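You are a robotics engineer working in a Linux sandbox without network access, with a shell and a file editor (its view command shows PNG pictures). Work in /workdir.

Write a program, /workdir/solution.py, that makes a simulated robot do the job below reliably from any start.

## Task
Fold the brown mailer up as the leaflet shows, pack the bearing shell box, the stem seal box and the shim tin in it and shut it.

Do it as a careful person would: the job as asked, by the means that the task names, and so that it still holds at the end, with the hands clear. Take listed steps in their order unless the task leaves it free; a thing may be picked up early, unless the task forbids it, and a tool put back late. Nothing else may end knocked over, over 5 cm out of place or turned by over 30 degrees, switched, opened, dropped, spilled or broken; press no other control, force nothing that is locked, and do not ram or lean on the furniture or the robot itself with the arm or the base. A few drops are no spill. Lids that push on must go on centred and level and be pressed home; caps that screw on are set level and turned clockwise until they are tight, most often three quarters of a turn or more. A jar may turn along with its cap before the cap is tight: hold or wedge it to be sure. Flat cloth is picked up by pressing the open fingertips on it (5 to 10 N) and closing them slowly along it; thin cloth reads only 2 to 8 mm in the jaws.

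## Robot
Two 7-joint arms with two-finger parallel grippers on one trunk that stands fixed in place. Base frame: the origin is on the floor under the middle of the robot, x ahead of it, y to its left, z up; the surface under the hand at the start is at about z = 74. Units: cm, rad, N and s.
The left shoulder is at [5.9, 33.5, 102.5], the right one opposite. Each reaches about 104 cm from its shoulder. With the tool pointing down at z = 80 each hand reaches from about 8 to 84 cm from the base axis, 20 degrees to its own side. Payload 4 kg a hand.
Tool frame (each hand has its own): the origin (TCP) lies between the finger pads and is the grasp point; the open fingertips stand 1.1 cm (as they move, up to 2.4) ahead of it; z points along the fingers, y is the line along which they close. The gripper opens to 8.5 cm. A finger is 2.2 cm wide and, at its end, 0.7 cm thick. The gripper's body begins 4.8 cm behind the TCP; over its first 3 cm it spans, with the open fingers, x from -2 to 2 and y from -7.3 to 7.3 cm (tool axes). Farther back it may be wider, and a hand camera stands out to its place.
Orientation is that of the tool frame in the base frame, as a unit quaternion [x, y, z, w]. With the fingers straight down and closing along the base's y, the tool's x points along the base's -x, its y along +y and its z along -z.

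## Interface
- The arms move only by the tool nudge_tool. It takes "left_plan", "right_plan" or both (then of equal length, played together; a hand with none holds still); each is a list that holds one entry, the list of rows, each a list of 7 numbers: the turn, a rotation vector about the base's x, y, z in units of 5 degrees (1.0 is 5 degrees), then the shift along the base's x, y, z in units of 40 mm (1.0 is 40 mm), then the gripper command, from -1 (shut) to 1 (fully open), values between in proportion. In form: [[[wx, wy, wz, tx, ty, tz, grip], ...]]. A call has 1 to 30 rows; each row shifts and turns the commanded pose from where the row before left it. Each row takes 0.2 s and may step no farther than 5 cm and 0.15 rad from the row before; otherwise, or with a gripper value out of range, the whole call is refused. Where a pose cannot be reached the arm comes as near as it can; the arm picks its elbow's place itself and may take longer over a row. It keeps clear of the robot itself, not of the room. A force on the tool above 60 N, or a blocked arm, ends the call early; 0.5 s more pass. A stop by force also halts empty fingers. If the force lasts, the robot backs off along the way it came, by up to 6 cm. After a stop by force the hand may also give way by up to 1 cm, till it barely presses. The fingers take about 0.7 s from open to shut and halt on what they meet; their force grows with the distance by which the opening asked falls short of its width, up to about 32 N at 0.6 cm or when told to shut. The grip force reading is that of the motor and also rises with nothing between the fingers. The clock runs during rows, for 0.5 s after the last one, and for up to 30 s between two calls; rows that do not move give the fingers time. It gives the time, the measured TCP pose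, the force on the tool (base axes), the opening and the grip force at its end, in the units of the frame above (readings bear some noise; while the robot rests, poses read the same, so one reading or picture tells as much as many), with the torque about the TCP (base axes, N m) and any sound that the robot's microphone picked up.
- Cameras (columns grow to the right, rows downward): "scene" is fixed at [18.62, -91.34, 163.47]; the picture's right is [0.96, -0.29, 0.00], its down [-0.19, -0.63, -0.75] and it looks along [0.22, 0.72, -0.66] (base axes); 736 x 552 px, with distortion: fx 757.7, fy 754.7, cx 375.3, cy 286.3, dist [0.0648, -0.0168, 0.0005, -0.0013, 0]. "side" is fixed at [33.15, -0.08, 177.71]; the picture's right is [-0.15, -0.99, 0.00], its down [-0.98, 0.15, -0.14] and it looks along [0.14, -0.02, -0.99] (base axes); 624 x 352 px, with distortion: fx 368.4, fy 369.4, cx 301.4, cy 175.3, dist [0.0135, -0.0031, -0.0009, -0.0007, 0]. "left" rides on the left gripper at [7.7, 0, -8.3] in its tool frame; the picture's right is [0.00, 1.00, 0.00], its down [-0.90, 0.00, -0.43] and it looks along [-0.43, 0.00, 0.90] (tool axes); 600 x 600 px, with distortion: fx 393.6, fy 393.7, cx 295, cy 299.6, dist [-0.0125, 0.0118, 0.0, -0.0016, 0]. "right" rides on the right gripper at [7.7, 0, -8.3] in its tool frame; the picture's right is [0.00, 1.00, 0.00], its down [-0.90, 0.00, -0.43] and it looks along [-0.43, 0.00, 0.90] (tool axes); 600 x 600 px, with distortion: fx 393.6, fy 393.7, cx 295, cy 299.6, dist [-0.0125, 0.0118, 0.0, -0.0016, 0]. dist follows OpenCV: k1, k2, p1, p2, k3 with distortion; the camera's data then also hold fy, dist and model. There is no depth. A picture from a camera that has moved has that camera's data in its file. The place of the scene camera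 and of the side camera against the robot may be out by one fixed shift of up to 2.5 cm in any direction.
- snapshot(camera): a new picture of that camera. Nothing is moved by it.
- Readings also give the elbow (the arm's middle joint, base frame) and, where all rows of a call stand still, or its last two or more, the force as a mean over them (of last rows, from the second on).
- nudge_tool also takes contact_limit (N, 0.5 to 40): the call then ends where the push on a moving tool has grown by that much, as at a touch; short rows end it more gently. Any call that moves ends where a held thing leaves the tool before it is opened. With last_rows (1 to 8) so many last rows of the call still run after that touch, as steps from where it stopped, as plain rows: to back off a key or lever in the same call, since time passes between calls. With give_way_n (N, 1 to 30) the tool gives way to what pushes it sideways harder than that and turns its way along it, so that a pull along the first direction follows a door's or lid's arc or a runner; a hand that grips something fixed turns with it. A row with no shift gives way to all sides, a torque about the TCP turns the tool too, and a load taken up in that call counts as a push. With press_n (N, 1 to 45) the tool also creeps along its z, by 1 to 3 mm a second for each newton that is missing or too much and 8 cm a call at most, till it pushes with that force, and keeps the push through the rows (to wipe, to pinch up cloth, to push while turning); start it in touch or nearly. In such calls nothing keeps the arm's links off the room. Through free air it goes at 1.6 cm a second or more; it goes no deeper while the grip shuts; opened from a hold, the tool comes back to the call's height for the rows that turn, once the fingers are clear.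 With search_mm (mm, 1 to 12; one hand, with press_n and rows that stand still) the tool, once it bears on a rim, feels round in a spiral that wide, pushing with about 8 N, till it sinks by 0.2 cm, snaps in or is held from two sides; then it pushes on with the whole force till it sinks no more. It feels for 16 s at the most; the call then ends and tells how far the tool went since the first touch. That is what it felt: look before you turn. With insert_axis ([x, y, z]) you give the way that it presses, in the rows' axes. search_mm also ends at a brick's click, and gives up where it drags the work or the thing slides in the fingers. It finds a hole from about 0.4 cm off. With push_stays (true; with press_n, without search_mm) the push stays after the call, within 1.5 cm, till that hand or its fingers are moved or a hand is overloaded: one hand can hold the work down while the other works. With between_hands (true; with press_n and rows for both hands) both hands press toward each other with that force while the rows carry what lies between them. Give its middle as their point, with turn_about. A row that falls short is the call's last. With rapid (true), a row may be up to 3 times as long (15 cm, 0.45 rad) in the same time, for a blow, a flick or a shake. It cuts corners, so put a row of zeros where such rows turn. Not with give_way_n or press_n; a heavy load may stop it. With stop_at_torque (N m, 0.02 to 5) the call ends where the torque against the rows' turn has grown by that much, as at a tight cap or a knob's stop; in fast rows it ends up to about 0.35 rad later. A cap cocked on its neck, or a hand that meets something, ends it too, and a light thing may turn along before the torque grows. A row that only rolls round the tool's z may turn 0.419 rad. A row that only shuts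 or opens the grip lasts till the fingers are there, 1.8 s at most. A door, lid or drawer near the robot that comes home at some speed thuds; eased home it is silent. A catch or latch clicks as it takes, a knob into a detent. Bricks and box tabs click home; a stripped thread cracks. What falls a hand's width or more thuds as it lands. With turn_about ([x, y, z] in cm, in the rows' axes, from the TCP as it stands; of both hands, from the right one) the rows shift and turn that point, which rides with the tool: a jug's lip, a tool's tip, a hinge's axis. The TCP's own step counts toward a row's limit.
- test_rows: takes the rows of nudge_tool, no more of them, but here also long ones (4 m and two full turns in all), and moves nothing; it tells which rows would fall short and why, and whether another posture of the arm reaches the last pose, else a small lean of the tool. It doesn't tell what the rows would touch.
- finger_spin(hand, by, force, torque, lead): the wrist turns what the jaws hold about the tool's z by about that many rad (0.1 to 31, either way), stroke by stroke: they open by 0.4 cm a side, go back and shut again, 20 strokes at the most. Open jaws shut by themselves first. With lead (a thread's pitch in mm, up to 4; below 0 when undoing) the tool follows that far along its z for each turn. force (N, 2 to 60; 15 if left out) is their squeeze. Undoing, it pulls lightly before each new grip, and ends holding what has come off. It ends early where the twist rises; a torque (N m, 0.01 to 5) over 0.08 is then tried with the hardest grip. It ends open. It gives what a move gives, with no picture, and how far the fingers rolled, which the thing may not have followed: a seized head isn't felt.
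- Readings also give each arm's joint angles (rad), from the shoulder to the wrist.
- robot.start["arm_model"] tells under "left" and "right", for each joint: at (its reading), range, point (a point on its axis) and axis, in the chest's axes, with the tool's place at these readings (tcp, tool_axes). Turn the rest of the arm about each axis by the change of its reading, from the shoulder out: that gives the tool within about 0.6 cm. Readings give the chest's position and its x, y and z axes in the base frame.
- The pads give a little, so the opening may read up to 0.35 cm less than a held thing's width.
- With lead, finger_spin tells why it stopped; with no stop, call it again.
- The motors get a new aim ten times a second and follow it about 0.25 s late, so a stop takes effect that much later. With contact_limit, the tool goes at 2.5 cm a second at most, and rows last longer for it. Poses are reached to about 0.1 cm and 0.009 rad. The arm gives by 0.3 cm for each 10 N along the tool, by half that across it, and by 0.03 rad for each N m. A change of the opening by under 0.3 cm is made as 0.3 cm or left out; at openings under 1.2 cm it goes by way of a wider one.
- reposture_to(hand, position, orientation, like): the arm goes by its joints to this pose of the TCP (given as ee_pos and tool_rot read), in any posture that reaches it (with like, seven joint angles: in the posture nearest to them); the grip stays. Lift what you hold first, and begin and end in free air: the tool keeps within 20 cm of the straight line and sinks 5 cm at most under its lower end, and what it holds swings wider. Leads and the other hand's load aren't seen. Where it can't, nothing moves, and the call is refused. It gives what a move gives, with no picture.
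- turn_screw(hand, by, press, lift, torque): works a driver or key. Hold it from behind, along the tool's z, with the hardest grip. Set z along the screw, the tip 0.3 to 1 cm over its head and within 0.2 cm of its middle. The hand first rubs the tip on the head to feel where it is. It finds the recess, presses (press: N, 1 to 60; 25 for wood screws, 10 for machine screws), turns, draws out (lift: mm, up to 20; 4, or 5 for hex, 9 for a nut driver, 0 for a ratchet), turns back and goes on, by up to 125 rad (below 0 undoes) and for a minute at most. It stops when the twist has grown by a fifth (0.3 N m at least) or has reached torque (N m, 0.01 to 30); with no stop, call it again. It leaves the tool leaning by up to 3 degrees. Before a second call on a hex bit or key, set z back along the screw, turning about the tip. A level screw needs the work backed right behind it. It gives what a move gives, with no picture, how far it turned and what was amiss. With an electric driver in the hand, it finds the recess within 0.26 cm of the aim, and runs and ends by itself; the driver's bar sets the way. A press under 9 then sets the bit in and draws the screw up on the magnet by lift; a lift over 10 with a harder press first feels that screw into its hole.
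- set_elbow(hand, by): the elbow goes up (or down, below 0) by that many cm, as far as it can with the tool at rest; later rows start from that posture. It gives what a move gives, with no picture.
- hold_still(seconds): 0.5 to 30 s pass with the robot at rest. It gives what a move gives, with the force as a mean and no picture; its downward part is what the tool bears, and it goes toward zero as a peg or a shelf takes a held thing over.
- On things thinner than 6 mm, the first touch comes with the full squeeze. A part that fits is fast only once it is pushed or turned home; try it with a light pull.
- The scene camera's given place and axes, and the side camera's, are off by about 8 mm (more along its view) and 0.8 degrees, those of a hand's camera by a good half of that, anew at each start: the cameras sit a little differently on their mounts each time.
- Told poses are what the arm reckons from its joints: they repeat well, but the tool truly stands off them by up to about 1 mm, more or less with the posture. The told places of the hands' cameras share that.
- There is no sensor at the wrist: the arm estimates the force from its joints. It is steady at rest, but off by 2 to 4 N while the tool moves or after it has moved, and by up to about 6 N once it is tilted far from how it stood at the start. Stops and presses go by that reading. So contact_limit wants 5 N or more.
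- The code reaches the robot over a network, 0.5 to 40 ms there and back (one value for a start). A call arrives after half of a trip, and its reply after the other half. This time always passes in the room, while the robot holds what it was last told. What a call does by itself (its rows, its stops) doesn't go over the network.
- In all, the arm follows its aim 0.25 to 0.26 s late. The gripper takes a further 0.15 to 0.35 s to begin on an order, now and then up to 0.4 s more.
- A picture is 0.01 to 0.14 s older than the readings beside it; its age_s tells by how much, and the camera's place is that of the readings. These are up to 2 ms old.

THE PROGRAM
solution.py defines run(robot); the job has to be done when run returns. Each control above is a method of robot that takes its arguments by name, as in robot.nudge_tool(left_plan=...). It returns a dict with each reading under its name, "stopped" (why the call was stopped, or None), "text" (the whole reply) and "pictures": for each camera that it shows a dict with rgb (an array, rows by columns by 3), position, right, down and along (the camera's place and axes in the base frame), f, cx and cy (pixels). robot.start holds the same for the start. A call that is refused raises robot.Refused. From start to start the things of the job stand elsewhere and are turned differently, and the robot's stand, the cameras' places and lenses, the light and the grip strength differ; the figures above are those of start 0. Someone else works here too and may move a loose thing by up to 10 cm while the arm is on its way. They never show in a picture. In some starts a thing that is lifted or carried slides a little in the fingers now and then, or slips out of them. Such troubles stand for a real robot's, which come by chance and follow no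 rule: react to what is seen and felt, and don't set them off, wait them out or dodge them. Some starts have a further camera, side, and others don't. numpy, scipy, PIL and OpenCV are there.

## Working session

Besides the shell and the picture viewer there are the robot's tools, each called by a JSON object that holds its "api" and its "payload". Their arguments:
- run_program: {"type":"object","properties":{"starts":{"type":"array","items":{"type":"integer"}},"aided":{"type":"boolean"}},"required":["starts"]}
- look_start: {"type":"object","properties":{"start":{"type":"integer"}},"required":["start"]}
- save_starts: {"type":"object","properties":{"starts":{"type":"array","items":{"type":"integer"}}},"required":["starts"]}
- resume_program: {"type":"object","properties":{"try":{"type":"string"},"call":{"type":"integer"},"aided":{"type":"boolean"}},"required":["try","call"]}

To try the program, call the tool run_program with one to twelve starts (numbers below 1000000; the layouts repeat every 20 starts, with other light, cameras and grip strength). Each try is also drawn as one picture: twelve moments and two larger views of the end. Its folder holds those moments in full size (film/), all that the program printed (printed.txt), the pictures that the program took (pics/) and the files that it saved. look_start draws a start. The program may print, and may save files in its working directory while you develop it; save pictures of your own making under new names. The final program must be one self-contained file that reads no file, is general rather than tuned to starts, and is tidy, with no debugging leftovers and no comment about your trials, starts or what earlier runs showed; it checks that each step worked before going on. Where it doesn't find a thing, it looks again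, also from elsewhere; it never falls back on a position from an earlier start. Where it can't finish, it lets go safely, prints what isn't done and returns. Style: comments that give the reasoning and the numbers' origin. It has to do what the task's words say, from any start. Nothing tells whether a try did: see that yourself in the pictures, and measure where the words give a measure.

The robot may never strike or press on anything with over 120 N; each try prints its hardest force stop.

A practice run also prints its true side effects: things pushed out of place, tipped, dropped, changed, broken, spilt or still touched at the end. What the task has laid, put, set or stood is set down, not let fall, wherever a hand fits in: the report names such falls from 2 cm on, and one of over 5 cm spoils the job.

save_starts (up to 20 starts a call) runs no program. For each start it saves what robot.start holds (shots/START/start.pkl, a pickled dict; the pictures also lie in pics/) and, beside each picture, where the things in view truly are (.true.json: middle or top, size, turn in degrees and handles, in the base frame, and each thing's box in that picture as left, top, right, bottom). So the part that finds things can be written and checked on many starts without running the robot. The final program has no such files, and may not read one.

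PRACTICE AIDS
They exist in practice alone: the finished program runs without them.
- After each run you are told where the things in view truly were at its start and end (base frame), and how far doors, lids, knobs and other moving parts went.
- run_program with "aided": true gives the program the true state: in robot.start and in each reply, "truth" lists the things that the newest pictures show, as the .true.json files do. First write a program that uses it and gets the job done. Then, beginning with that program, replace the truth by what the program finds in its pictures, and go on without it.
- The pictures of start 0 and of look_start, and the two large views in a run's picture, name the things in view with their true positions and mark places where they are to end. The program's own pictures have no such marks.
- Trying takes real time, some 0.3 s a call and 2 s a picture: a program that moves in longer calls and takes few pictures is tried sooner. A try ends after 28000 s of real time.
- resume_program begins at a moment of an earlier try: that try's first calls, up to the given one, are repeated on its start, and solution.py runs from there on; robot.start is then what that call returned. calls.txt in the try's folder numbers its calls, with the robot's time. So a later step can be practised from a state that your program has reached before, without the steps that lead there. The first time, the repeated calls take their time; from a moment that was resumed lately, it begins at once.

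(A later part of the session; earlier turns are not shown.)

{"api": "run_program", "payload": {"starts": [41,43,44,52,55,56], "aided": true}}

```text
start 41: the program ran to its end; ended at 529 s after 227 calls; force stops 1, the hardest at 60 N; side effects: none; picture: runs/057_start41/film.png
truly, at the start (base frame, cm): brown mailer middle [55.2, -7.3, 74.1], turned -87.0 degrees; bearing shell box middle [67.4, -33.8, 74.8], turned -107.0 degrees; brown mailer inside top [55.6, -7.3, 74.3], turned -87.0 degrees; stem seal box middle [85.7, 18.1, 74.8], turned -107.0 degrees; shim tin middle [55.0, -38.8, 74.8], turned -100.0 degrees; brown mailer right inner wall middle [56.3, -28.6, 74.1], turned to 0.0 degrees (shut 90.0, open 0.0); brown mailer right wall top middle [56.1, -24.9, 74.1], turned to 0.0 degrees (shut 90.0, open 0.0); brown mailer right outer wall middle [55.9, -21.1, 74.1], turned to 0.0 degrees (shut 90.0, open 0.0); brown mailer right front ear middle [46.4, -20.5, 74.1], turned to -0.0 degrees (shut 90.0, open 0.0); brown mailer left front ear middle [45.1, 4.9, 74.1], turned to -0.0 degrees (shut 90.0, open 0.0); brown mailer right back ear middle [65.3, -19.6, 74.1], turned to 0.0 degrees (shut 90.0, open 0.0); brown mailer left outer wall middle [54.5, 6.5, 74.1], turned to 0.0 degrees (shut 90.0, open 0.0); brown mailer left wall top middle [54.3, 10.3, 74.1], turned to 0.0 degrees (shut 90.0, open 0.0); brown mailer left inner wall middle [54.1, 14.0, 74.1], turned to 0.0 degrees (shut 90.0, open 0.0); brown mailer front wall middle [45.6, -7.8, 74.1], turned to 0.0 degrees (shut 90.0, open 0.0); brown mailer left back ear middle [64.0, 5.9, 74.1], turned to 0.0 degrees (shut 90.0, open 0.0)
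truly, at the end (base frame, cm): brown mailer middle [49.3, -10.8, 74.1], turned -99.0 degrees; bearing shell box middle [69.4, -35.9, 74.8], turned -22.0 degrees; brown mailer inside top [49.7, -10.8, 74.3], turned -99.0 degrees; stem seal box middle [93.4, 18.4, 74.8], turned -94.0 degrees; shim tin middle [51.0, -17.2, 75.1], turned -81.0 degrees; brown mailer right lid wing middle [55.5, -23.6, 87.0], turned to -1.4 degrees (shut 90.0, open 0.0); mailer leaflet middle [104.2, 0.0, 87.3], turned -94.0 degrees; brown mailer right inner wall middle [47.5, -22.8, 81.7], turned to 63.7 degrees (shut 90.0, open 0.0); brown mailer right wall top middle [47.0, -25.6, 79.6], turned to 37.0 degrees (shut 90.0, open 0.0); brown mailer tuck flap middle [58.5, -12.2, 95.9], turned to 0.0 degrees (shut 90.0, open 0.0); brown mailer right front ear middle [43.9, -20.2, 77.8], turned to 86.2 degrees (shut 90.0, open 0.0); brown mailer right outer wall middle [47.4, -23.3, 76.7], turned to 47.6 degrees (shut 90.0, open 0.0); brown mailer right back ear middle [51.6, -21.5, 77.8], turned to 85.0 degrees (shut 90.0, open 0.0); brown mailer lid middle [57.2, -12.0, 86.9], turned to -0.7 degrees (shut 90.0, open 0.0); brown mailer front wall middle [42.7, -9.8, 77.5], turned to 81.3 degrees (shut 90.0, open 0.0); brown mailer back wall middle [55.8, -11.8, 77.6], turned to 82.3 degrees (shut 90.0, open 0.0)
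truly, parts that move: brown mailer right inner wall turns from 90 (shut) to 0 (open) degrees: 0 at the start, 0 to 116.1 on the way, 63.7 at the end; brown mailer right wall top turns from 90 (shut) to 0 (open) degrees: 0 at the start, 0 to 70 on the way, 37 at the end; brown mailer right outer wall turns from 90 (shut) to 0 (open) degrees: 0 at the start, 0 to 90.4 on the way, 47.6 at the end; brown mailer right front ear turns from 90 (shut) to 0 (open) degrees: -0 at the start, -9.4 to 148.9 on the way, 86.2 at the end; brown mailer left front ear turns from 90 (shut) to 0 (open) degrees: -0 at the start, -9.4 to 148.2 on the way, 85.3 at the end; brown mailer right back ear turns from 90 (shut) to 0 (open) degrees: 0 at the start, -19.1 to 146.8 on the way, 85 at the end; brown mailer left outer wall turns from 90 (shut) to 0 (open) degrees: 0 at the start, 0 to 90.4 on the way, 44.3 at the end; brown mailer left wall top turns from 90 (shut) to 0 (open) degrees: 0 at the start, 0 to 99.7 on the way, 57.9 at the end
FAILED a move was stopped: stopped in row 11 (left hand): the force on the tool passed its limit at 60 N (the readings are from after the stop); the cat fail t=529 [ 49.3 -10.8   0.1] -9 t0 B=82 F=81 rbe=85 rfe=86 ri=64 ro=48 rt=37 | L [-2  0  1] R [0 2 1]

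start 43: the program ran to its end; ended at 119 s after 59 calls; force stops 0; side effects: mailer right back ear is still touched; picture: runs/057_start43/film.png
truly, at the start (base frame, cm): brown mailer middle [37.4, 1.9, 74.1], turned -110.0 degrees; bearing shell box middle [55.0, -23.7, 74.8], turned 11.0 degrees; brown mailer inside top [37.8, 1.7, 74.3], turned -110.0 degrees; stem seal box middle [64.7, 39.5, 74.8], turned -2.0 degrees; shim tin middle [42.4, -31.3, 74.8], turned -121.0 degrees; brown mailer right lid wing middle [51.3, -15.7, 74.1], turned to 0.0 degrees (shut 90.0, open 0.0); brown mailer left inner wall middle [44.7, 21.9, 74.1], turned to 0.0 degrees (shut 90.0, open 0.0); brown mailer left wall top middle [43.4, 18.4, 74.1], turned to 0.0 degrees (shut 90.0, open 0.0); brown mailer right back ear middle [41.9, -13.4, 74.1], turned to 0.0 degrees (shut 90.0, open 0.0); brown mailer left outer wall middle [42.1, 14.8, 74.1], turned to 0.0 degrees (shut 90.0, open 0.0); brown mailer left back ear middle [50.7, 10.6, 74.1], turned to 0.0 degrees (shut 90.0, open 0.0); brown mailer lid middle [55.3, -4.7, 74.1], turned to -0.0 degrees (shut 90.0, open 0.0); brown mailer left front ear middle [32.9, 17.1, 74.1], turned to -0.0 degrees (shut 90.0, open 0.0); brown mailer tuck flap middle [63.8, -7.8, 74.1], turned to -0.0 degrees (shut 90.0, open 0.0); brown mailer back wall middle [46.5, -1.4, 74.1], turned to -0.0 degrees (shut 90.0, open 0.0); brown mailer right wall top middle [31.4, -14.6, 74.1], turned to 0.0 degrees (shut 90.0, open 0.0)
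truly, at the end (base frame, cm): brown mailer middle [35.8, 2.4, 74.4], turned -110.0 degrees; bearing shell box middle [55.4, -29.3, 74.8], turned -15.0 degrees; brown mailer inside top [36.2, 2.3, 74.6], turned -110.0 degrees; stem seal box middle [64.7, 39.5, 74.8], turned -2.0 degrees; shim tin middle [42.4, -31.3, 74.8], turned -121.0 degrees; brown mailer right back ear middle [36.6, -11.5, 77.4], turned to -7.3 degrees (shut 90.0, open 0.0); brown mailer right outer wall middle [31.0, -10.5, 74.2], turned to 1.5 degrees (shut 90.0, open 0.0); brown mailer right wall top middle [29.7, -14.0, 74.2], turned to 0.0 degrees (shut 90.0, open 0.0); brown mailer right lid wing middle [34.1, -9.8, 86.6], turned to 0.1 degrees (shut 90.0, open 0.0); brown mailer right inner wall middle [28.4, -17.5, 74.2], turned to -0.0 degrees (shut 90.0, open 0.0); brown mailer right front ear middle [25.0, -7.3, 77.4], turned to -0.9 degrees (shut 90.0, open 0.0); brown mailer back wall middle [40.6, 0.6, 77.7], turned to 105.8 degrees (shut 90.0, open 0.0); brown mailer lid middle [38.2, 1.2, 86.8], turned to -0.4 degrees (shut 90.0, open 0.0); brown mailer front wall middle [29.5, 4.7, 77.8], turned to 81.0 degrees (shut 90.0, open 0.0); brown mailer left lid wing middle [42.2, 12.3, 87.1], turned to 1.3 degrees (shut 90.0, open 0.0); brown mailer tuck flap middle [35.9, 1.8, 95.6], turned to -0.0 degrees (shut 90.0, open 0.0)
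truly, parts that move: brown mailer right lid wing turns from 90 (shut) to 0 (open) degrees: 0 at the start, 0 to 0.1 on the way, 0.1 at the end; brown mailer left inner wall turns from 90 (shut) to 0 (open) degrees: 0 at the start, 0 to 3.4 on the way, 3.4 at the end; brown mailer left wall top turns from 90 (shut) to 0 (open) degrees: 0 at the start, 0 to 3.9 on the way, 3.8 at the end; brown mailer right back ear turns from 90 (shut) to 0 (open) degrees: 0 at the start, -7.3 to 14.5 on the way, -7.3 at the end; brown mailer left outer wall turns from 90 (shut) to 0 (open) degrees: 0 at the start, 0 to 2.1 on the way, 0.4 at the end; brown mailer left back ear turns from 90 (shut) to 0 (open) degrees: 0 at the start, 0 to 0.1 on the way, 0.1 at the end; brown mailer lid turns from 90 (shut) to 0 (open) degrees: -0 at the start, -0.4 to -0 on the way, -0.4 at the end; brown mailer left front ear turns from 90 (shut) to 0 (open) degrees: -0 at the start, -10.8 to -0 on the way, -0.6 at the end
FAILED a pose was out of reach
at fail t=119 [35.8  2.4  0.4] -20 t1 B=106 F=81 rbe=-7 ro=2 | L [-1 -1  0] R [-1  1 10]

start 44: the program ran to its end; ended at 615 s after 271 calls; force stops 0; side effects: mailer back is still touched; picture: runs/057_start44/film.png
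truly, at the start (base frame, cm): brown mailer middle [52.8, -15.3, 74.1], turned -69.0 degrees; bearing shell box middle [54.2, -48.3, 74.8], turned 100.0 degrees; brown mailer inside top [53.2, -15.1, 74.3], turned -69.0 degrees; stem seal box middle [67.7, 14.1, 74.8], turned 71.0 degrees; shim tin middle [47.3, -36.9, 74.8], turned 134.0 degrees; brown mailer right front ear middle [48.6, -30.6, 74.1], turned to -0.0 degrees (shut 90.0, open 0.0); brown mailer right inner wall middle [60.5, -35.1, 74.1], turned to 0.0 degrees (shut 90.0, open 0.0); brown mailer right wall top middle [59.1, -31.7, 74.1], turned to 0.0 degrees (shut 90.0, open 0.0); brown mailer right outer wall middle [57.8, -28.1, 74.1], turned to 0.0 degrees (shut 90.0, open 0.0); brown mailer left inner wall middle [45.1, 4.6, 74.1], turned to 0.0 degrees (shut 90.0, open 0.0); brown mailer left wall top middle [46.4, 1.1, 74.1], turned to 0.0 degrees (shut 90.0, open 0.0); brown mailer left front ear middle [39.3, -6.8, 74.1], turned to -0.0 degrees (shut 90.0, open 0.0); brown mailer left outer wall middle [47.8, -2.4, 74.1], turned to 0.0 degrees (shut 90.0, open 0.0); brown mailer front wall middle [43.9, -18.7, 74.1], turned to 0.0 degrees (shut 90.0, open 0.0); brown mailer right back ear middle [66.2, -23.7, 74.1], turned to 0.0 degrees (shut 90.0, open 0.0); brown mailer left back ear middle [57.0, 0.1, 74.1], turned to 0.0 degrees (shut 90.0, open 0.0)
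truly, at the end (base frame, cm): brown mailer middle [48.5, -13.0, 74.1], turned -88.0 degrees; bearing shell box middle [48.7, -13.3, 75.1], turned -176.0 degrees; brown mailer inside top [48.9, -12.9, 74.3], turned -88.0 degrees; stem seal box middle [47.2, -6.6, 75.1], turned 4.0 degrees; shim tin middle [51.3, -18.3, 75.1], turned 162.0 degrees; brown mailer back wall middle [54.8, -12.7, 77.6], turned to 88.1 degrees (shut 90.0, open 0.0); brown mailer tuck flap middle [51.4, -12.9, 94.2], turned to 63.5 degrees (shut 90.0, open 0.0); brown mailer right back ear middle [52.4, -22.8, 77.6], turned to 89.5 degrees (shut 90.0, open 0.0); brown mailer lid middle [54.6, -12.7, 87.0], turned to 5.0 degrees (shut 90.0, open 0.0); brown mailer right lid wing middle [52.3, -22.0, 86.9], turned to 90.2 degrees (shut 90.0, open 0.0); brown mailer right wall top middle [48.9, -23.0, 81.1], turned to 79.8 degrees (shut 90.0, open 0.0); brown mailer right inner wall middle [48.9, -22.6, 77.8], turned to 99.5 degrees (shut 90.0, open 0.0); brown mailer right outer wall middle [48.9, -23.3, 77.6], turned to 89.7 degrees (shut 90.0, open 0.0); brown mailer right front ear middle [45.4, -23.1, 77.6], turned to 89.5 degrees (shut 90.0, open 0.0); brown mailer front wall middle [42.2, -13.2, 77.6], turned to 87.6 degrees (shut 90.0, open 0.0); brown mailer left back ear middle [51.7, -2.6, 77.6], turned to 84.8 degrees (shut 90.0, open 0.0)
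truly, parts that move: brown mailer right front ear turns from 90 (shut) to 0 (open) degrees: -0 at the start, -11.1 to 147.6 on the way, 89.5 at the end; brown mailer right inner wall turns from 90 (shut) to 0 (open) degrees: 0 at the start, 0 to 109.7 on the way, 99.5 at the end; brown mailer right wall top turns from 90 (shut) to 0 (open) degrees: 0 at the start, 0 to 90.7 on the way, 79.8 at the end; brown mailer right outer wall turns from 90 (shut) to 0 (open) degrees: 0 at the start, 0 to 90.7 on the way, 89.7 at the end; brown mailer left inner wall turns from 90 (shut) to 0 (open) degrees: 0 at the start, 0 to 46.5 on the way, 24.4 at the end; brown mailer left wall top turns from 90 (shut) to 0 (open) degrees: 0 at the start, 0 to 98.6 on the way, 57.8 at the end; brown mailer left front ear turns from 90 (shut) to 0 (open) degrees: -0 at the start, -11.1 to 142.5 on the way, 84.3 at the end; brown mailer left outer wall turns from 90 (shut) to 0 (open) degrees: 0 at the start, 0 to 90.4 on the way, 46.8 at the end
FAILED a pose was out of reach
at fail t=615 [ 48.5 -13.    0.1] 2 t0 B=88 F=88 Lid=5 T=64 lbe=85 rbe=90 rfe=90 ri=100 ro=90 rt=80 rw=90 | L [0 0 0] R [0 0 0]

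start 52: the program ran to its end; ended at 373 s after 141 calls; force stops 1, the hardest at 64 N; side effects: mailer left side is still touched; mailer left inner is still touched; picture: runs/057_start52/film.png
truly, at the start (base frame, cm): brown mailer middle [44.9, -22.4, 74.1], turned -97.0 degrees; bearing shell box middle [54.2, -45.9, 74.8], turned -30.0 degrees; brown mailer inside top [45.3, -22.4, 74.3], turned -97.0 degrees; stem seal box middle [58.2, 20.9, 74.8], turned 17.0 degrees; shim tin middle [63.5, -44.2, 74.8], turned 5.0 degrees; brown mailer left front ear middle [37.2, -8.5, 74.1], turned to -0.0 degrees (shut 90.0, open 0.0); brown mailer left inner wall middle [47.6, -1.2, 74.1], turned to 0.0 degrees (shut 90.0, open 0.0); brown mailer left wall top middle [47.2, -4.9, 74.1], turned to 0.0 degrees (shut 90.0, open 0.0); brown mailer left outer wall middle [46.7, -8.7, 74.1], turned to 0.0 degrees (shut 90.0, open 0.0); brown mailer front wall middle [35.4, -21.2, 74.1], turned to 0.0 degrees (shut 90.0, open 0.0); brown mailer left back ear middle [55.9, -10.9, 74.1], turned to 0.0 degrees (shut 90.0, open 0.0); brown mailer right inner wall middle [42.2, -43.5, 74.1], turned to 0.0 degrees (shut 90.0, open 0.0); brown mailer right wall top middle [42.7, -39.8, 74.1], turned to 0.0 degrees (shut 90.0, open 0.0); brown mailer right outer wall middle [43.2, -36.1, 74.1], turned to 0.0 degrees (shut 90.0, open 0.0); brown mailer right back ear middle [52.7, -36.2, 74.1], turned to 0.0 degrees (shut 90.0, open 0.0); brown mailer back wall middle [54.5, -23.6, 74.1], turned to -0.0 degrees (shut 90.0, open 0.0)
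truly, at the end (base frame, cm): brown mailer middle [41.0, -10.6, 75.4], turned -90.0 degrees; bearing shell box middle [54.2, -45.9, 74.8], turned -30.0 degrees; brown mailer inside top [41.4, -10.6, 75.5], turned -90.0 degrees; stem seal box middle [58.2, 20.9, 74.8], turned 17.0 degrees; shim tin middle [63.5, -44.2, 74.8], turned 5.0 degrees; brown mailer left wall top middle [40.9, 0.1, 81.0], turned to 94.9 degrees (shut 90.0, open 0.0); brown mailer left outer wall middle [40.9, 0.1, 77.6], turned to 89.6 degrees (shut 90.0, open 0.0); brown mailer left inner wall middle [40.9, -0.6, 77.6], turned to 85.5 degrees (shut 90.0, open 0.0); brown mailer left front ear middle [37.3, -0.3, 77.6], turned to 89.5 degrees (shut 90.0, open 0.0); brown mailer left back ear middle [44.4, -0.3, 77.6], turned to 89.5 degrees (shut 90.0, open 0.0); brown mailer left lid wing middle [47.5, 2.6, 86.8], turned to -0.4 degrees (shut 90.0, open 0.0); brown mailer front wall middle [34.6, -10.2, 78.8], turned to 86.9 degrees (shut 90.0, open 0.0); brown mailer back wall middle [47.2, -10.2, 78.8], turned to 88.4 degrees (shut 90.0, open 0.0); brown mailer lid middle [47.5, -9.1, 88.2], turned to -0.8 degrees (shut 90.0, open 0.0); brown mailer right lid wing middle [47.6, -20.7, 89.7], turned to -1.4 degrees (shut 90.0, open 0.0); brown mailer tuck flap middle [47.9, -8.0, 97.2], turned to -0.0 degrees (shut 90.0, open 0.0)
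truly, parts that move: brown mailer left front ear turns from 90 (shut) to 0 (open) degrees: -0 at the start, -12.5 to 159.8 on the way, 89.5 at the end; brown mailer left inner wall turns from 90 (shut) to 0 (open) degrees: 0 at the start, 0 to 110.9 on the way, 85.5 at the end; brown mailer left wall top turns from 90 (shut) to 0 (open) degrees: 0 at the start, 0 to 99.4 on the way, 94.9 at the end; brown mailer left outer wall turns from 90 (shut) to 0 (open) degrees: 0 at the start, 0 to 90.4 on the way, 89.6 at the end; brown mailer front wall turns from 90 (shut) to 0 (open) degrees: 0 at the start, 0 to 141 on the way, 86.9 at the end; brown mailer left back ear turns from 90 (shut) to 0 (open) degrees: 0 at the start, -18 to 146.7 on the way, 89.5 at the end; brown mailer right inner wall turns from 90 (shut) to 0 (open) degrees: 0 at the start, -1.6 to 12 on the way, -1.6 at the end; brown mailer right wall top turns from 90 (shut) to 0 (open) degrees: 0 at the start, 0 to 16.4 on the way, 1.8 at the end
FAILED a move was stopped: stopped in row 10 (left hand): the force on the tool passed its limit at 64 N (the readings are from after the stop); the cat fail t=373 [ 40.9 -10.6   1.4] 0 t7 B=88 F=87 lbe=90 lfe=90 li=86 lo=90 lt=95 | L [0 3 2] R [-1  0  1]

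start 55: the program ran to its end; ended at 613 s after 279 calls; force stops 0; side effects: none; picture: runs/057_start55/film.png
truly, at the start (base frame, cm): brown mailer middle [54.3, -0.3, 74.1], turned -117.0 degrees; bearing shell box middle [70.1, -27.5, 74.8], turned -124.0 degrees; brown mailer inside top [54.6, -0.4, 74.3], turned -117.0 degrees; stem seal box middle [72.4, 27.7, 74.8], turned -139.0 degrees; shim tin middle [69.1, -37.9, 74.8], turned 11.0 degrees; brown mailer right inner wall middle [44.7, -19.3, 74.1], turned to 0.0 degrees (shut 90.0, open 0.0); brown mailer right wall top middle [46.4, -16.0, 74.1], turned to 0.0 degrees (shut 90.0, open 0.0); brown mailer right outer wall middle [48.1, -12.6, 74.1], turned to 0.0 degrees (shut 90.0, open 0.0); brown mailer right back ear middle [57.0, -15.9, 74.1], turned to 0.0 degrees (shut 90.0, open 0.0); brown mailer left front ear middle [51.5, 15.4, 74.1], turned to -0.0 degrees (shut 90.0, open 0.0); brown mailer front wall middle [45.7, 4.0, 74.1], turned to 0.0 degrees (shut 90.0, open 0.0); brown mailer right lid wing middle [66.1, -19.3, 74.1], turned to 0.0 degrees (shut 90.0, open 0.0); brown mailer right front ear middle [40.1, -7.5, 74.1], turned to -0.0 degrees (shut 90.0, open 0.0); brown mailer left outer wall middle [60.4, 12.1, 74.1], turned to 0.0 degrees (shut 90.0, open 0.0); brown mailer left wall top middle [62.1, 15.5, 74.1], turned to 0.0 degrees (shut 90.0, open 0.0); brown mailer left inner wall middle [63.8, 18.8, 74.1], turned to 0.0 degrees (shut 90.0, open 0.0)
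truly, at the end (base frame, cm): brown mailer middle [51.6, -8.7, 74.1], turned -102.0 degrees; bearing shell box middle [52.0, -9.1, 75.9], turned -12.0 degrees; brown mailer inside top [52.0, -8.8, 74.3], turned -102.0 degrees; stem seal box middle [52.1, 4.9, 75.1], turned 165.0 degrees; shim tin middle [53.3, -14.5, 75.1], turned 26.0 degrees; brown mailer back wall middle [57.7, -10.0, 77.6], turned to 88.9 degrees (shut 90.0, open 0.0); brown mailer tuck flap middle [55.3, -9.5, 94.4], turned to 64.5 degrees (shut 90.0, open 0.0); brown mailer right back ear middle [52.9, -19.2, 77.5], turned to 89.6 degrees (shut 90.0, open 0.0); brown mailer lid middle [57.9, -10.1, 87.0], turned to 0.1 degrees (shut 90.0, open 0.0); brown mailer right lid wing middle [53.4, -18.5, 87.1], turned to 91.2 degrees (shut 90.0, open 0.0); brown mailer right inner wall middle [49.6, -18.1, 77.8], turned to 101.4 degrees (shut 90.0, open 0.0); brown mailer right wall top middle [49.5, -18.5, 81.1], turned to 77.8 degrees (shut 90.0, open 0.0); brown mailer right outer wall middle [49.4, -18.8, 77.6], turned to 89.7 degrees (shut 90.0, open 0.0); brown mailer right front ear middle [45.8, -17.7, 77.8], turned to 89.7 degrees (shut 90.0, open 0.0); brown mailer left lid wing middle [57.3, -0.5, 87.1], turned to 89.7 degrees (shut 90.0, open 0.0); brown mailer front wall middle [45.2, -7.3, 77.6], turned to 83.4 degrees (shut 90.0, open 0.0)
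truly, parts that move: brown mailer right inner wall turns from 90 (shut) to 0 (open) degrees: 0 at the start, 0 to 110.7 on the way, 101.4 at the end; brown mailer right wall top turns from 90 (shut) to 0 (open) degrees: 0 at the start, 0 to 90.4 on the way, 77.8 at the end; brown mailer right outer wall turns from 90 (shut) to 0 (open) degrees: 0 at the start, 0 to 90.4 on the way, 89.7 at the end; brown mailer right back ear turns from 90 (shut) to 0 (open) degrees: 0 at the start, -35.5 to 146.1 on the way, 89.6 at the end; brown mailer left front ear turns from 90 (shut) to 0 (open) degrees: -0 at the start, -12.2 to 7 on the way, 2.5 at the end; brown mailer front wall turns from 90 (shut) to 0 (open) degrees: 0 at the start, 0 to 140.8 on the way, 83.4 at the end; brown mailer right lid wing turns from 90 (shut) to 0 (open) degrees: 0 at the start, -1.5 to 156.4 on the way, 91.2 at the end; brown mailer right front ear turns from 90 (shut) to 0 (open) degrees: -0 at the start, -12.2 to 150 on the way, 89.7 at the end
FAILED a pose was out of reach
at fail t=613 [51.6 -8.7  0.1] -12 t0 B=89 F=83 T=64 lw=90 rbe=90 rfe=90 ri=101 ro=90 rt=78 rw=91 | L [ 2  1 -1] R [-2 -1  3]

start 56: the program ran to its end; ended at 95 s after 44 calls; force stops 0; side effects: mailer left back ear is still touched; picture: runs/057_start56/film.png
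truly, at the start (base frame, cm): brown mailer middle [49.2, 6.4, 74.1], turned -56.0 degrees; bearing shell box middle [48.3, -29.4, 74.8], turned -146.0 degrees; brown mailer inside top [49.5, 6.6, 74.3], turned -56.0 degrees; stem seal box middle [55.4, 37.1, 74.8], turned -24.0 degrees; shim tin middle [67.6, -38.8, 74.8], turned -36.0 degrees; brown mailer right front ear middle [48.5, -9.5, 74.1], turned to -0.0 degrees (shut 90.0, open 0.0); brown mailer right inner wall middle [61.2, -11.2, 74.1], turned to 0.0 degrees (shut 90.0, open 0.0); brown mailer right wall top middle [59.1, -8.1, 74.1], turned to 0.0 degrees (shut 90.0, open 0.0); brown mailer right outer wall middle [56.9, -5.0, 74.1], turned to 0.0 degrees (shut 90.0, open 0.0); brown mailer left back ear middle [49.8, 22.3, 74.1], turned to 0.0 degrees (shut 90.0, open 0.0); brown mailer back wall middle [57.1, 11.8, 74.1], turned to -0.0 degrees (shut 90.0, open 0.0); brown mailer left outer wall middle [41.4, 17.8, 74.1], turned to 0.0 degrees (shut 90.0, open 0.0); brown mailer left lid wing middle [58.3, 26.9, 74.1], turned to 0.0 degrees (shut 90.0, open 0.0); brown mailer left wall top middle [39.3, 20.9, 74.1], turned to 0.0 degrees (shut 90.0, open 0.0); brown mailer lid middle [64.9, 17.1, 74.1], turned to -0.0 degrees (shut 90.0, open 0.0); brown mailer left inner wall middle [37.2, 24.0, 74.1], turned to 0.0 degrees (shut 90.0, open 0.0)
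truly, at the end (base frame, cm): brown mailer middle [45.2, 6.0, 74.5], turned -54.0 degrees; bearing shell box middle [48.3, -29.4, 74.8], turned -146.0 degrees; brown mailer inside top [45.5, 6.2, 74.7], turned -54.0 degrees; stem seal box middle [55.4, 37.1, 74.8], turned -24.0 degrees; shim tin middle [67.6, -38.8, 74.8], turned -36.0 degrees; brown mailer left back ear middle [41.9, 19.4, 77.3], turned to -9.6 degrees (shut 90.0, open 0.0); brown mailer left outer wall middle [37.1, 17.1, 74.1], turned to 2.2 degrees (shut 90.0, open 0.0); brown mailer left wall top middle [34.9, 20.2, 74.2], turned to 0.7 degrees (shut 90.0, open 0.0); brown mailer left lid wing middle [38.8, 16.4, 85.9], turned to 0.0 degrees (shut 90.0, open 0.0); brown mailer left inner wall middle [32.8, 23.2, 74.2], turned to -0.0 degrees (shut 90.0, open 0.0); brown mailer left front ear middle [32.3, 12.5, 77.3], turned to -0.8 degrees (shut 90.0, open 0.0); brown mailer back wall middle [49.0, 8.8, 77.7], turned to 114.2 degrees (shut 90.0, open 0.0); brown mailer lid middle [45.7, 6.8, 86.3], turned to -0.3 degrees (shut 90.0, open 0.0); brown mailer front wall middle [39.7, 2.2, 77.9], turned to 81.5 degrees (shut 90.0, open 0.0); brown mailer tuck flap middle [42.5, 4.9, 94.6], turned to 0.0 degrees (shut 90.0, open 0.0); brown mailer right lid wing middle [52.5, -2.7, 86.8], turned to 1.3 degrees (shut 90.0, open 0.0)
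truly, parts that move: brown mailer right front ear turns from 90 (shut) to 0 (open) degrees: -0 at the start, -11.9 to -0 on the way, -0.7 at the end; brown mailer right inner wall turns from 90 (shut) to 0 (open) degrees: 0 at the start, 0 to 3.2 on the way, 3.2 at the end; brown mailer right wall top turns from 90 (shut) to 0 (open) degrees: 0 at the start, 0 to 3.7 on the way, 3.7 at the end; brown mailer right outer wall turns from 90 (shut) to 0 (open) degrees: 0 at the start, 0 to 2.1 on the way, 0.6 at the end; brown mailer left back ear turns from 90 (shut) to 0 (open) degrees: 0 at the start, -9.6 to 12.9 on the way, -9.6 at the end; brown mailer back wall turns from 90 (shut) to 0 (open) degrees: -0 at the start, -0.2 to 114.2 on the way, 114.2 at the end; brown mailer left outer wall turns from 90 (shut) to 0 (open) degrees: 0 at the start, 0 to 2.2 on the way, 2.2 at the end; brown mailer left lid wing turns from 90 (shut) to 0 (open) degrees: 0 at the start, 0 to 0 on the way, 0 at the end
FAILED a pose was out of reach
at fail t=95 [45.2  6.   0.5] 36 t2 B=114 F=82 lbe=-10 lo=2 | L [-2  3 20] R [0 2 0]
```

```bash
cd /workdir; ls; ls src dev; wc -l src/*; cat src/a_motion.py
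```

```text
__pycache__
dev
pics
runs
shots
solution.py
src
start0
dev:
a.png
b.png
c_job_v1.py
c_job_v2.py
common.py
edge.py
grip.py
kin.py
lay.py
lib0.py
lib1.py
mk.sh
ortho.py
scenes0.png
scenes1.png
sh2.py
sheet.py
summ.py
top.py
top2.py

src:
a_motion.py
c_job.py
z_dev.py
  217 src/a_motion.py
  509 src/c_job.py
   79 src/z_dev.py
  805 total
import re

import cv2
import numpy as np
from scipy.spatial.transform import Rotation

LEFT, RIGHT = 1, -1              # a hand is named by the sign of y on its side
NAME = {LEFT: 'left', RIGHT: 'right'}
TABLE = 74.0
TIP = 2.41                       # the shut fingertips stand this far ahead of the TCP
SHUT, OPEN = 0.0, 8.5
X, Y, Z = np.eye(3)


class Failed(Exception):
    """A step could not be done or did not hold."""


def vec(*v):
    return np.array(v, float)


def sin(deg):
    return np.sin(np.radians(deg))


def cos(deg):
    return np.cos(np.radians(deg))


def turn(axis, deg):
    return Rotation.from_rotvec(np.radians(deg) * np.asarray(axis, float)).as_matrix()


def leaning(lean_x, lean_y):
    return Rotation.from_rotvec(np.radians([-lean_y, lean_x, 0])).as_matrix()


def attitude(yaw, lean_x=0.0, lean_y=0.0):
    """Tool axes of a hand that points down, is turned by yaw (0: its camera faces the robot)
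    and then leans its wrist by so many degrees towards +x and +y."""
    return leaning(lean_x, lean_y) @ turn(Z, yaw) @ np.diag([-1.0, 1.0, -1.0])


def attitude_angles(axes, hand):
    """Inverse of attitude(). The wrist's range is a full turn about 130 degrees inwards."""
    up = -axes[:, 2]
    flat = max(np.hypot(up[0], up[1]), 1e-9)
    lean = np.degrees(np.arctan2(flat, up[2])) * up[:2] / flat
    camera = leaning(*lean).T @ axes[:, 0]
    yaw = np.degrees(np.arctan2(-camera[1], -camera[0]))
    return vec((yaw - 130 * hand + 180) % 360 - 180 + 130 * hand, *lean)


class Pose:
    """Where the shut fingertips are (or would be), the tool's axes and the jaws' opening."""

    def __init__(self, tip, axes, gap=SHUT):
        self.tip, self.axes, self.gap = np.array(tip, float), axes, gap

    def shifted(self, by):
        return Pose(self.tip + by, self.axes, self.gap)

    def backed(self, by):
        return self.shifted(-by * self.axes[:, 2])

    def opened(self, gap):
        return Pose(self.tip, self.axes, gap)

    def turned(self, point, axis, deg):
        rot = turn(axis, deg)
        return Pose(point + rot @ (self.tip - point), rot @ self.axes, self.gap)

    def mirrored(self, side):
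        """Poses are written for the left side; this gives them for the side asked."""
        flip = np.diag([1.0, side, 1.0])
        return Pose(flip @ self.tip, flip @ self.axes @ flip, self.gap)


def pose(x, y, z, yaw=0.0, lean_x=0.0, lean_y=0.0, gap=SHUT):
    return Pose((x, y, z), attitude(yaw, lean_x, lean_y), gap)


class Frame:
    """A place on the table: origin on the table top, turned by yaw about the vertical."""

    def __init__(self, x, y, yaw, z=TABLE):
        self.origin, self.yaw, self.rot = vec(x, y, z), yaw, turn(Z, yaw)

    def point(self, p):
        return self.origin + np.asarray(p, float) @ self.rot.T

    def local(self, p):
        return (np.asarray(p, float) - self.origin) @ self.rot

    def __call__(self, p, side=LEFT):
        p = p.mirrored(side)
        return Pose(self.point(p.tip), self.rot @ p.axes, p.gap)


# Corners of the shut fingertips in tool axes: 2.2 by 1.5 cm at the end, 2.7 thick from 0.6 cm up.
TIP_CORNERS = np.array([(x, s * y, z) for x in (-1.1, 1.1) for s in (-1, 1) for y, z in ((.75, 0), (1.35, -.6))])


def touching(point, normal, axes):
    """The pose at which the shut fingertips just touch a card whose middle plane passes through point."""
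    return Pose(point + normal * (.15 + np.max(-TIP_CORNERS @ axes.T @ normal)), axes)


def astride(point, normal, axes, across, stop=None):
    """One finger touches the card at point. The other, which lies from it in the direction across,
    is opened till its pad is at stop along that direction."""
    corners = np.vstack([TIP_CORNERS, [(-1.1, 0, 0), (1.1, 0, 0)]]) @ axes.T
    tip = point + normal * (.15 + np.max(-corners[corners @ across < .1 + 1.1 * abs(axes[:, 0] @ across)] @ normal))
    gap = 0.0 if stop is None else stop - tip @ across
    return Pose(tip + gap / 2 * across, axes, gap).backed(-shortening(gap))


def shortening(gap):
    """The fingers swing on links, so their tips draw back as they open: 1.3 cm when fully open."""
    return 1.3 * (gap / OPEN) ** 2.5


def from_shoulder(hand, point):
    return point - vec(5.9, 33.5 * hand, 102.5)


def stretch(hand, p):
    """From the shoulder to the wrist, which is 33.4 cm behind the fingertips (arm_model)."""
    return np.linalg.norm(from_shoulder(hand, p.backed(33.4).tip))


class Arms:
    """Turns lists of poses into rows for nudge_tool and keeps track of what was commanded."""

    def __init__(self, robot):
        self.robot, self.reply = robot, robot.start
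        self.aim = {hand: self.measured(hand) for hand in NAME}

    def read(self, hand, what):
        return np.array(self.reply[NAME[hand] + '_' + what], float)

    def gap(self, hand):
        return float(self.read(hand, 'finger_gap'))

    def measured(self, hand, gap=None):
        axes = Rotation.from_quat(self.read(hand, 'tool_rot')).as_matrix()
        if gap is None:
            gap = min(OPEN, self.gap(hand)) if self.gap(hand) > .6 else SHUT
        return Pose(self.read(hand, 'ee_pos') + TIP * axes[:, 2], axes, gap)

    def rows(self, plans, step, swing):
        """Cuts the legs between the poses into rows; gives them and the pose that each ends at."""
        rows, ends = {hand: [] for hand in plans}, {hand: [self.aim[hand]] for hand in plans}
        for i in range(max(len(plan) for plan in plans.values())):
            legs = {}
            for hand, plan in plans.items():
                goal = plan[min(i, len(plan) - 1)]
                start, end = (np.r_[p.tip, attitude_angles(p.axes, hand)] for p in (ends[hand][-1], goal))
                legs[hand] = start, end - start, goal.gap
            count = max(max(np.linalg.norm(d[:3]) / step, np.linalg.norm(d[3:]) / swing) for _, d, _ in legs.values())
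            count = max(1, int(np.ceil(count - 1e-6)))
            for hand, (start, change, gap) in legs.items():
                for k in range(1, count + 1):
                    old, new = ends[hand][-1], pose(*(start + change * k / count), gap)
                    spin = Rotation.from_matrix(new.axes @ old.axes.T).as_rotvec()
                    shift = new.backed(TIP).tip - old.backed(TIP).tip
                    rows[hand].append(np.r_[np.degrees(spin) / 5, shift / 4, 2 * gap / OPEN - 1].tolist())
                    ends[hand].append(new)
        return rows, {hand: poses[1:] for hand, poses in ends.items()}

    def move(self, plans, step=3.0, swing=7.0, holding=False, **options):
        """Takes each hand through its poses, all in step, at most step cm and swing degrees a row
        (0.2 s). Returns whether the move was cut short by a touch."""
        while plans:
            rows, ends = self.rows(plans, step, swing)
            done = min(30, *(len(r) for r in rows.values()))
            self.reply = self.robot.nudge_tool(
                **{NAME[hand] + '_plan': [rows[hand][:done]] for hand in plans}, **options)
            stop, short = self.reply['stopped'], 'out of reach' in self.reply['text']
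            for hand in plans:
                self.aim[hand] = ends[hand][done - 1]
                if stop or short or 'press_n' in options:
                    self.aim[hand] = self.measured(hand, self.aim[hand].gap)
            if short:
                raise Failed('a pose was out of reach')
            if stop and 'left the tool' in stop and not holding:
                # This is also told of jaws that were only shut on themselves.
                row = re.search(r'row (\d+)', stop)
                done = int(row.group(1)) if row else done
            elif stop and 'contact_limit' in options and 'left the tool' not in stop:
                return True
            elif stop:
                raise Failed('a move was stopped: ' + stop)
            plans = {hand: poses[done:] for hand, poses in ends.items() if poses[done:]}
        return False

    def go(self, hand, *poses, **options):
        return self.move({hand: list(poses)}, **options)

    def grip(self, hand, gap):
        self.go(hand, *[self.aim[hand].opened(gap)] * 4)
        return self.gap(hand)

    def press(self, hand, newtons=24):
        """Bears down and keeps doing so while the other hand works."""
        self.go(hand, *[self.aim[hand]] * 4, press_n=newtons, push_stays=True)

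    def wait(self, seconds):
        self.reply = self.robot.hold_still(seconds=seconds)

    def unwind(self, hand, p):
        """Goes to p by the joints: elbow up and out, the wrist wound so that it can turn inwards."""
        self.reply = self.robot.reposture_to(
            hand=NAME[hand], position=p.backed(TIP).tip.tolist(),
            orientation=Rotation.from_matrix(p.axes).as_quat().tolist(), like=[-.35, .45, -.85, 1.5, .35, 1.35, 2.6])
        self.aim[hand] = self.measured(hand, self.aim[hand].gap)
```

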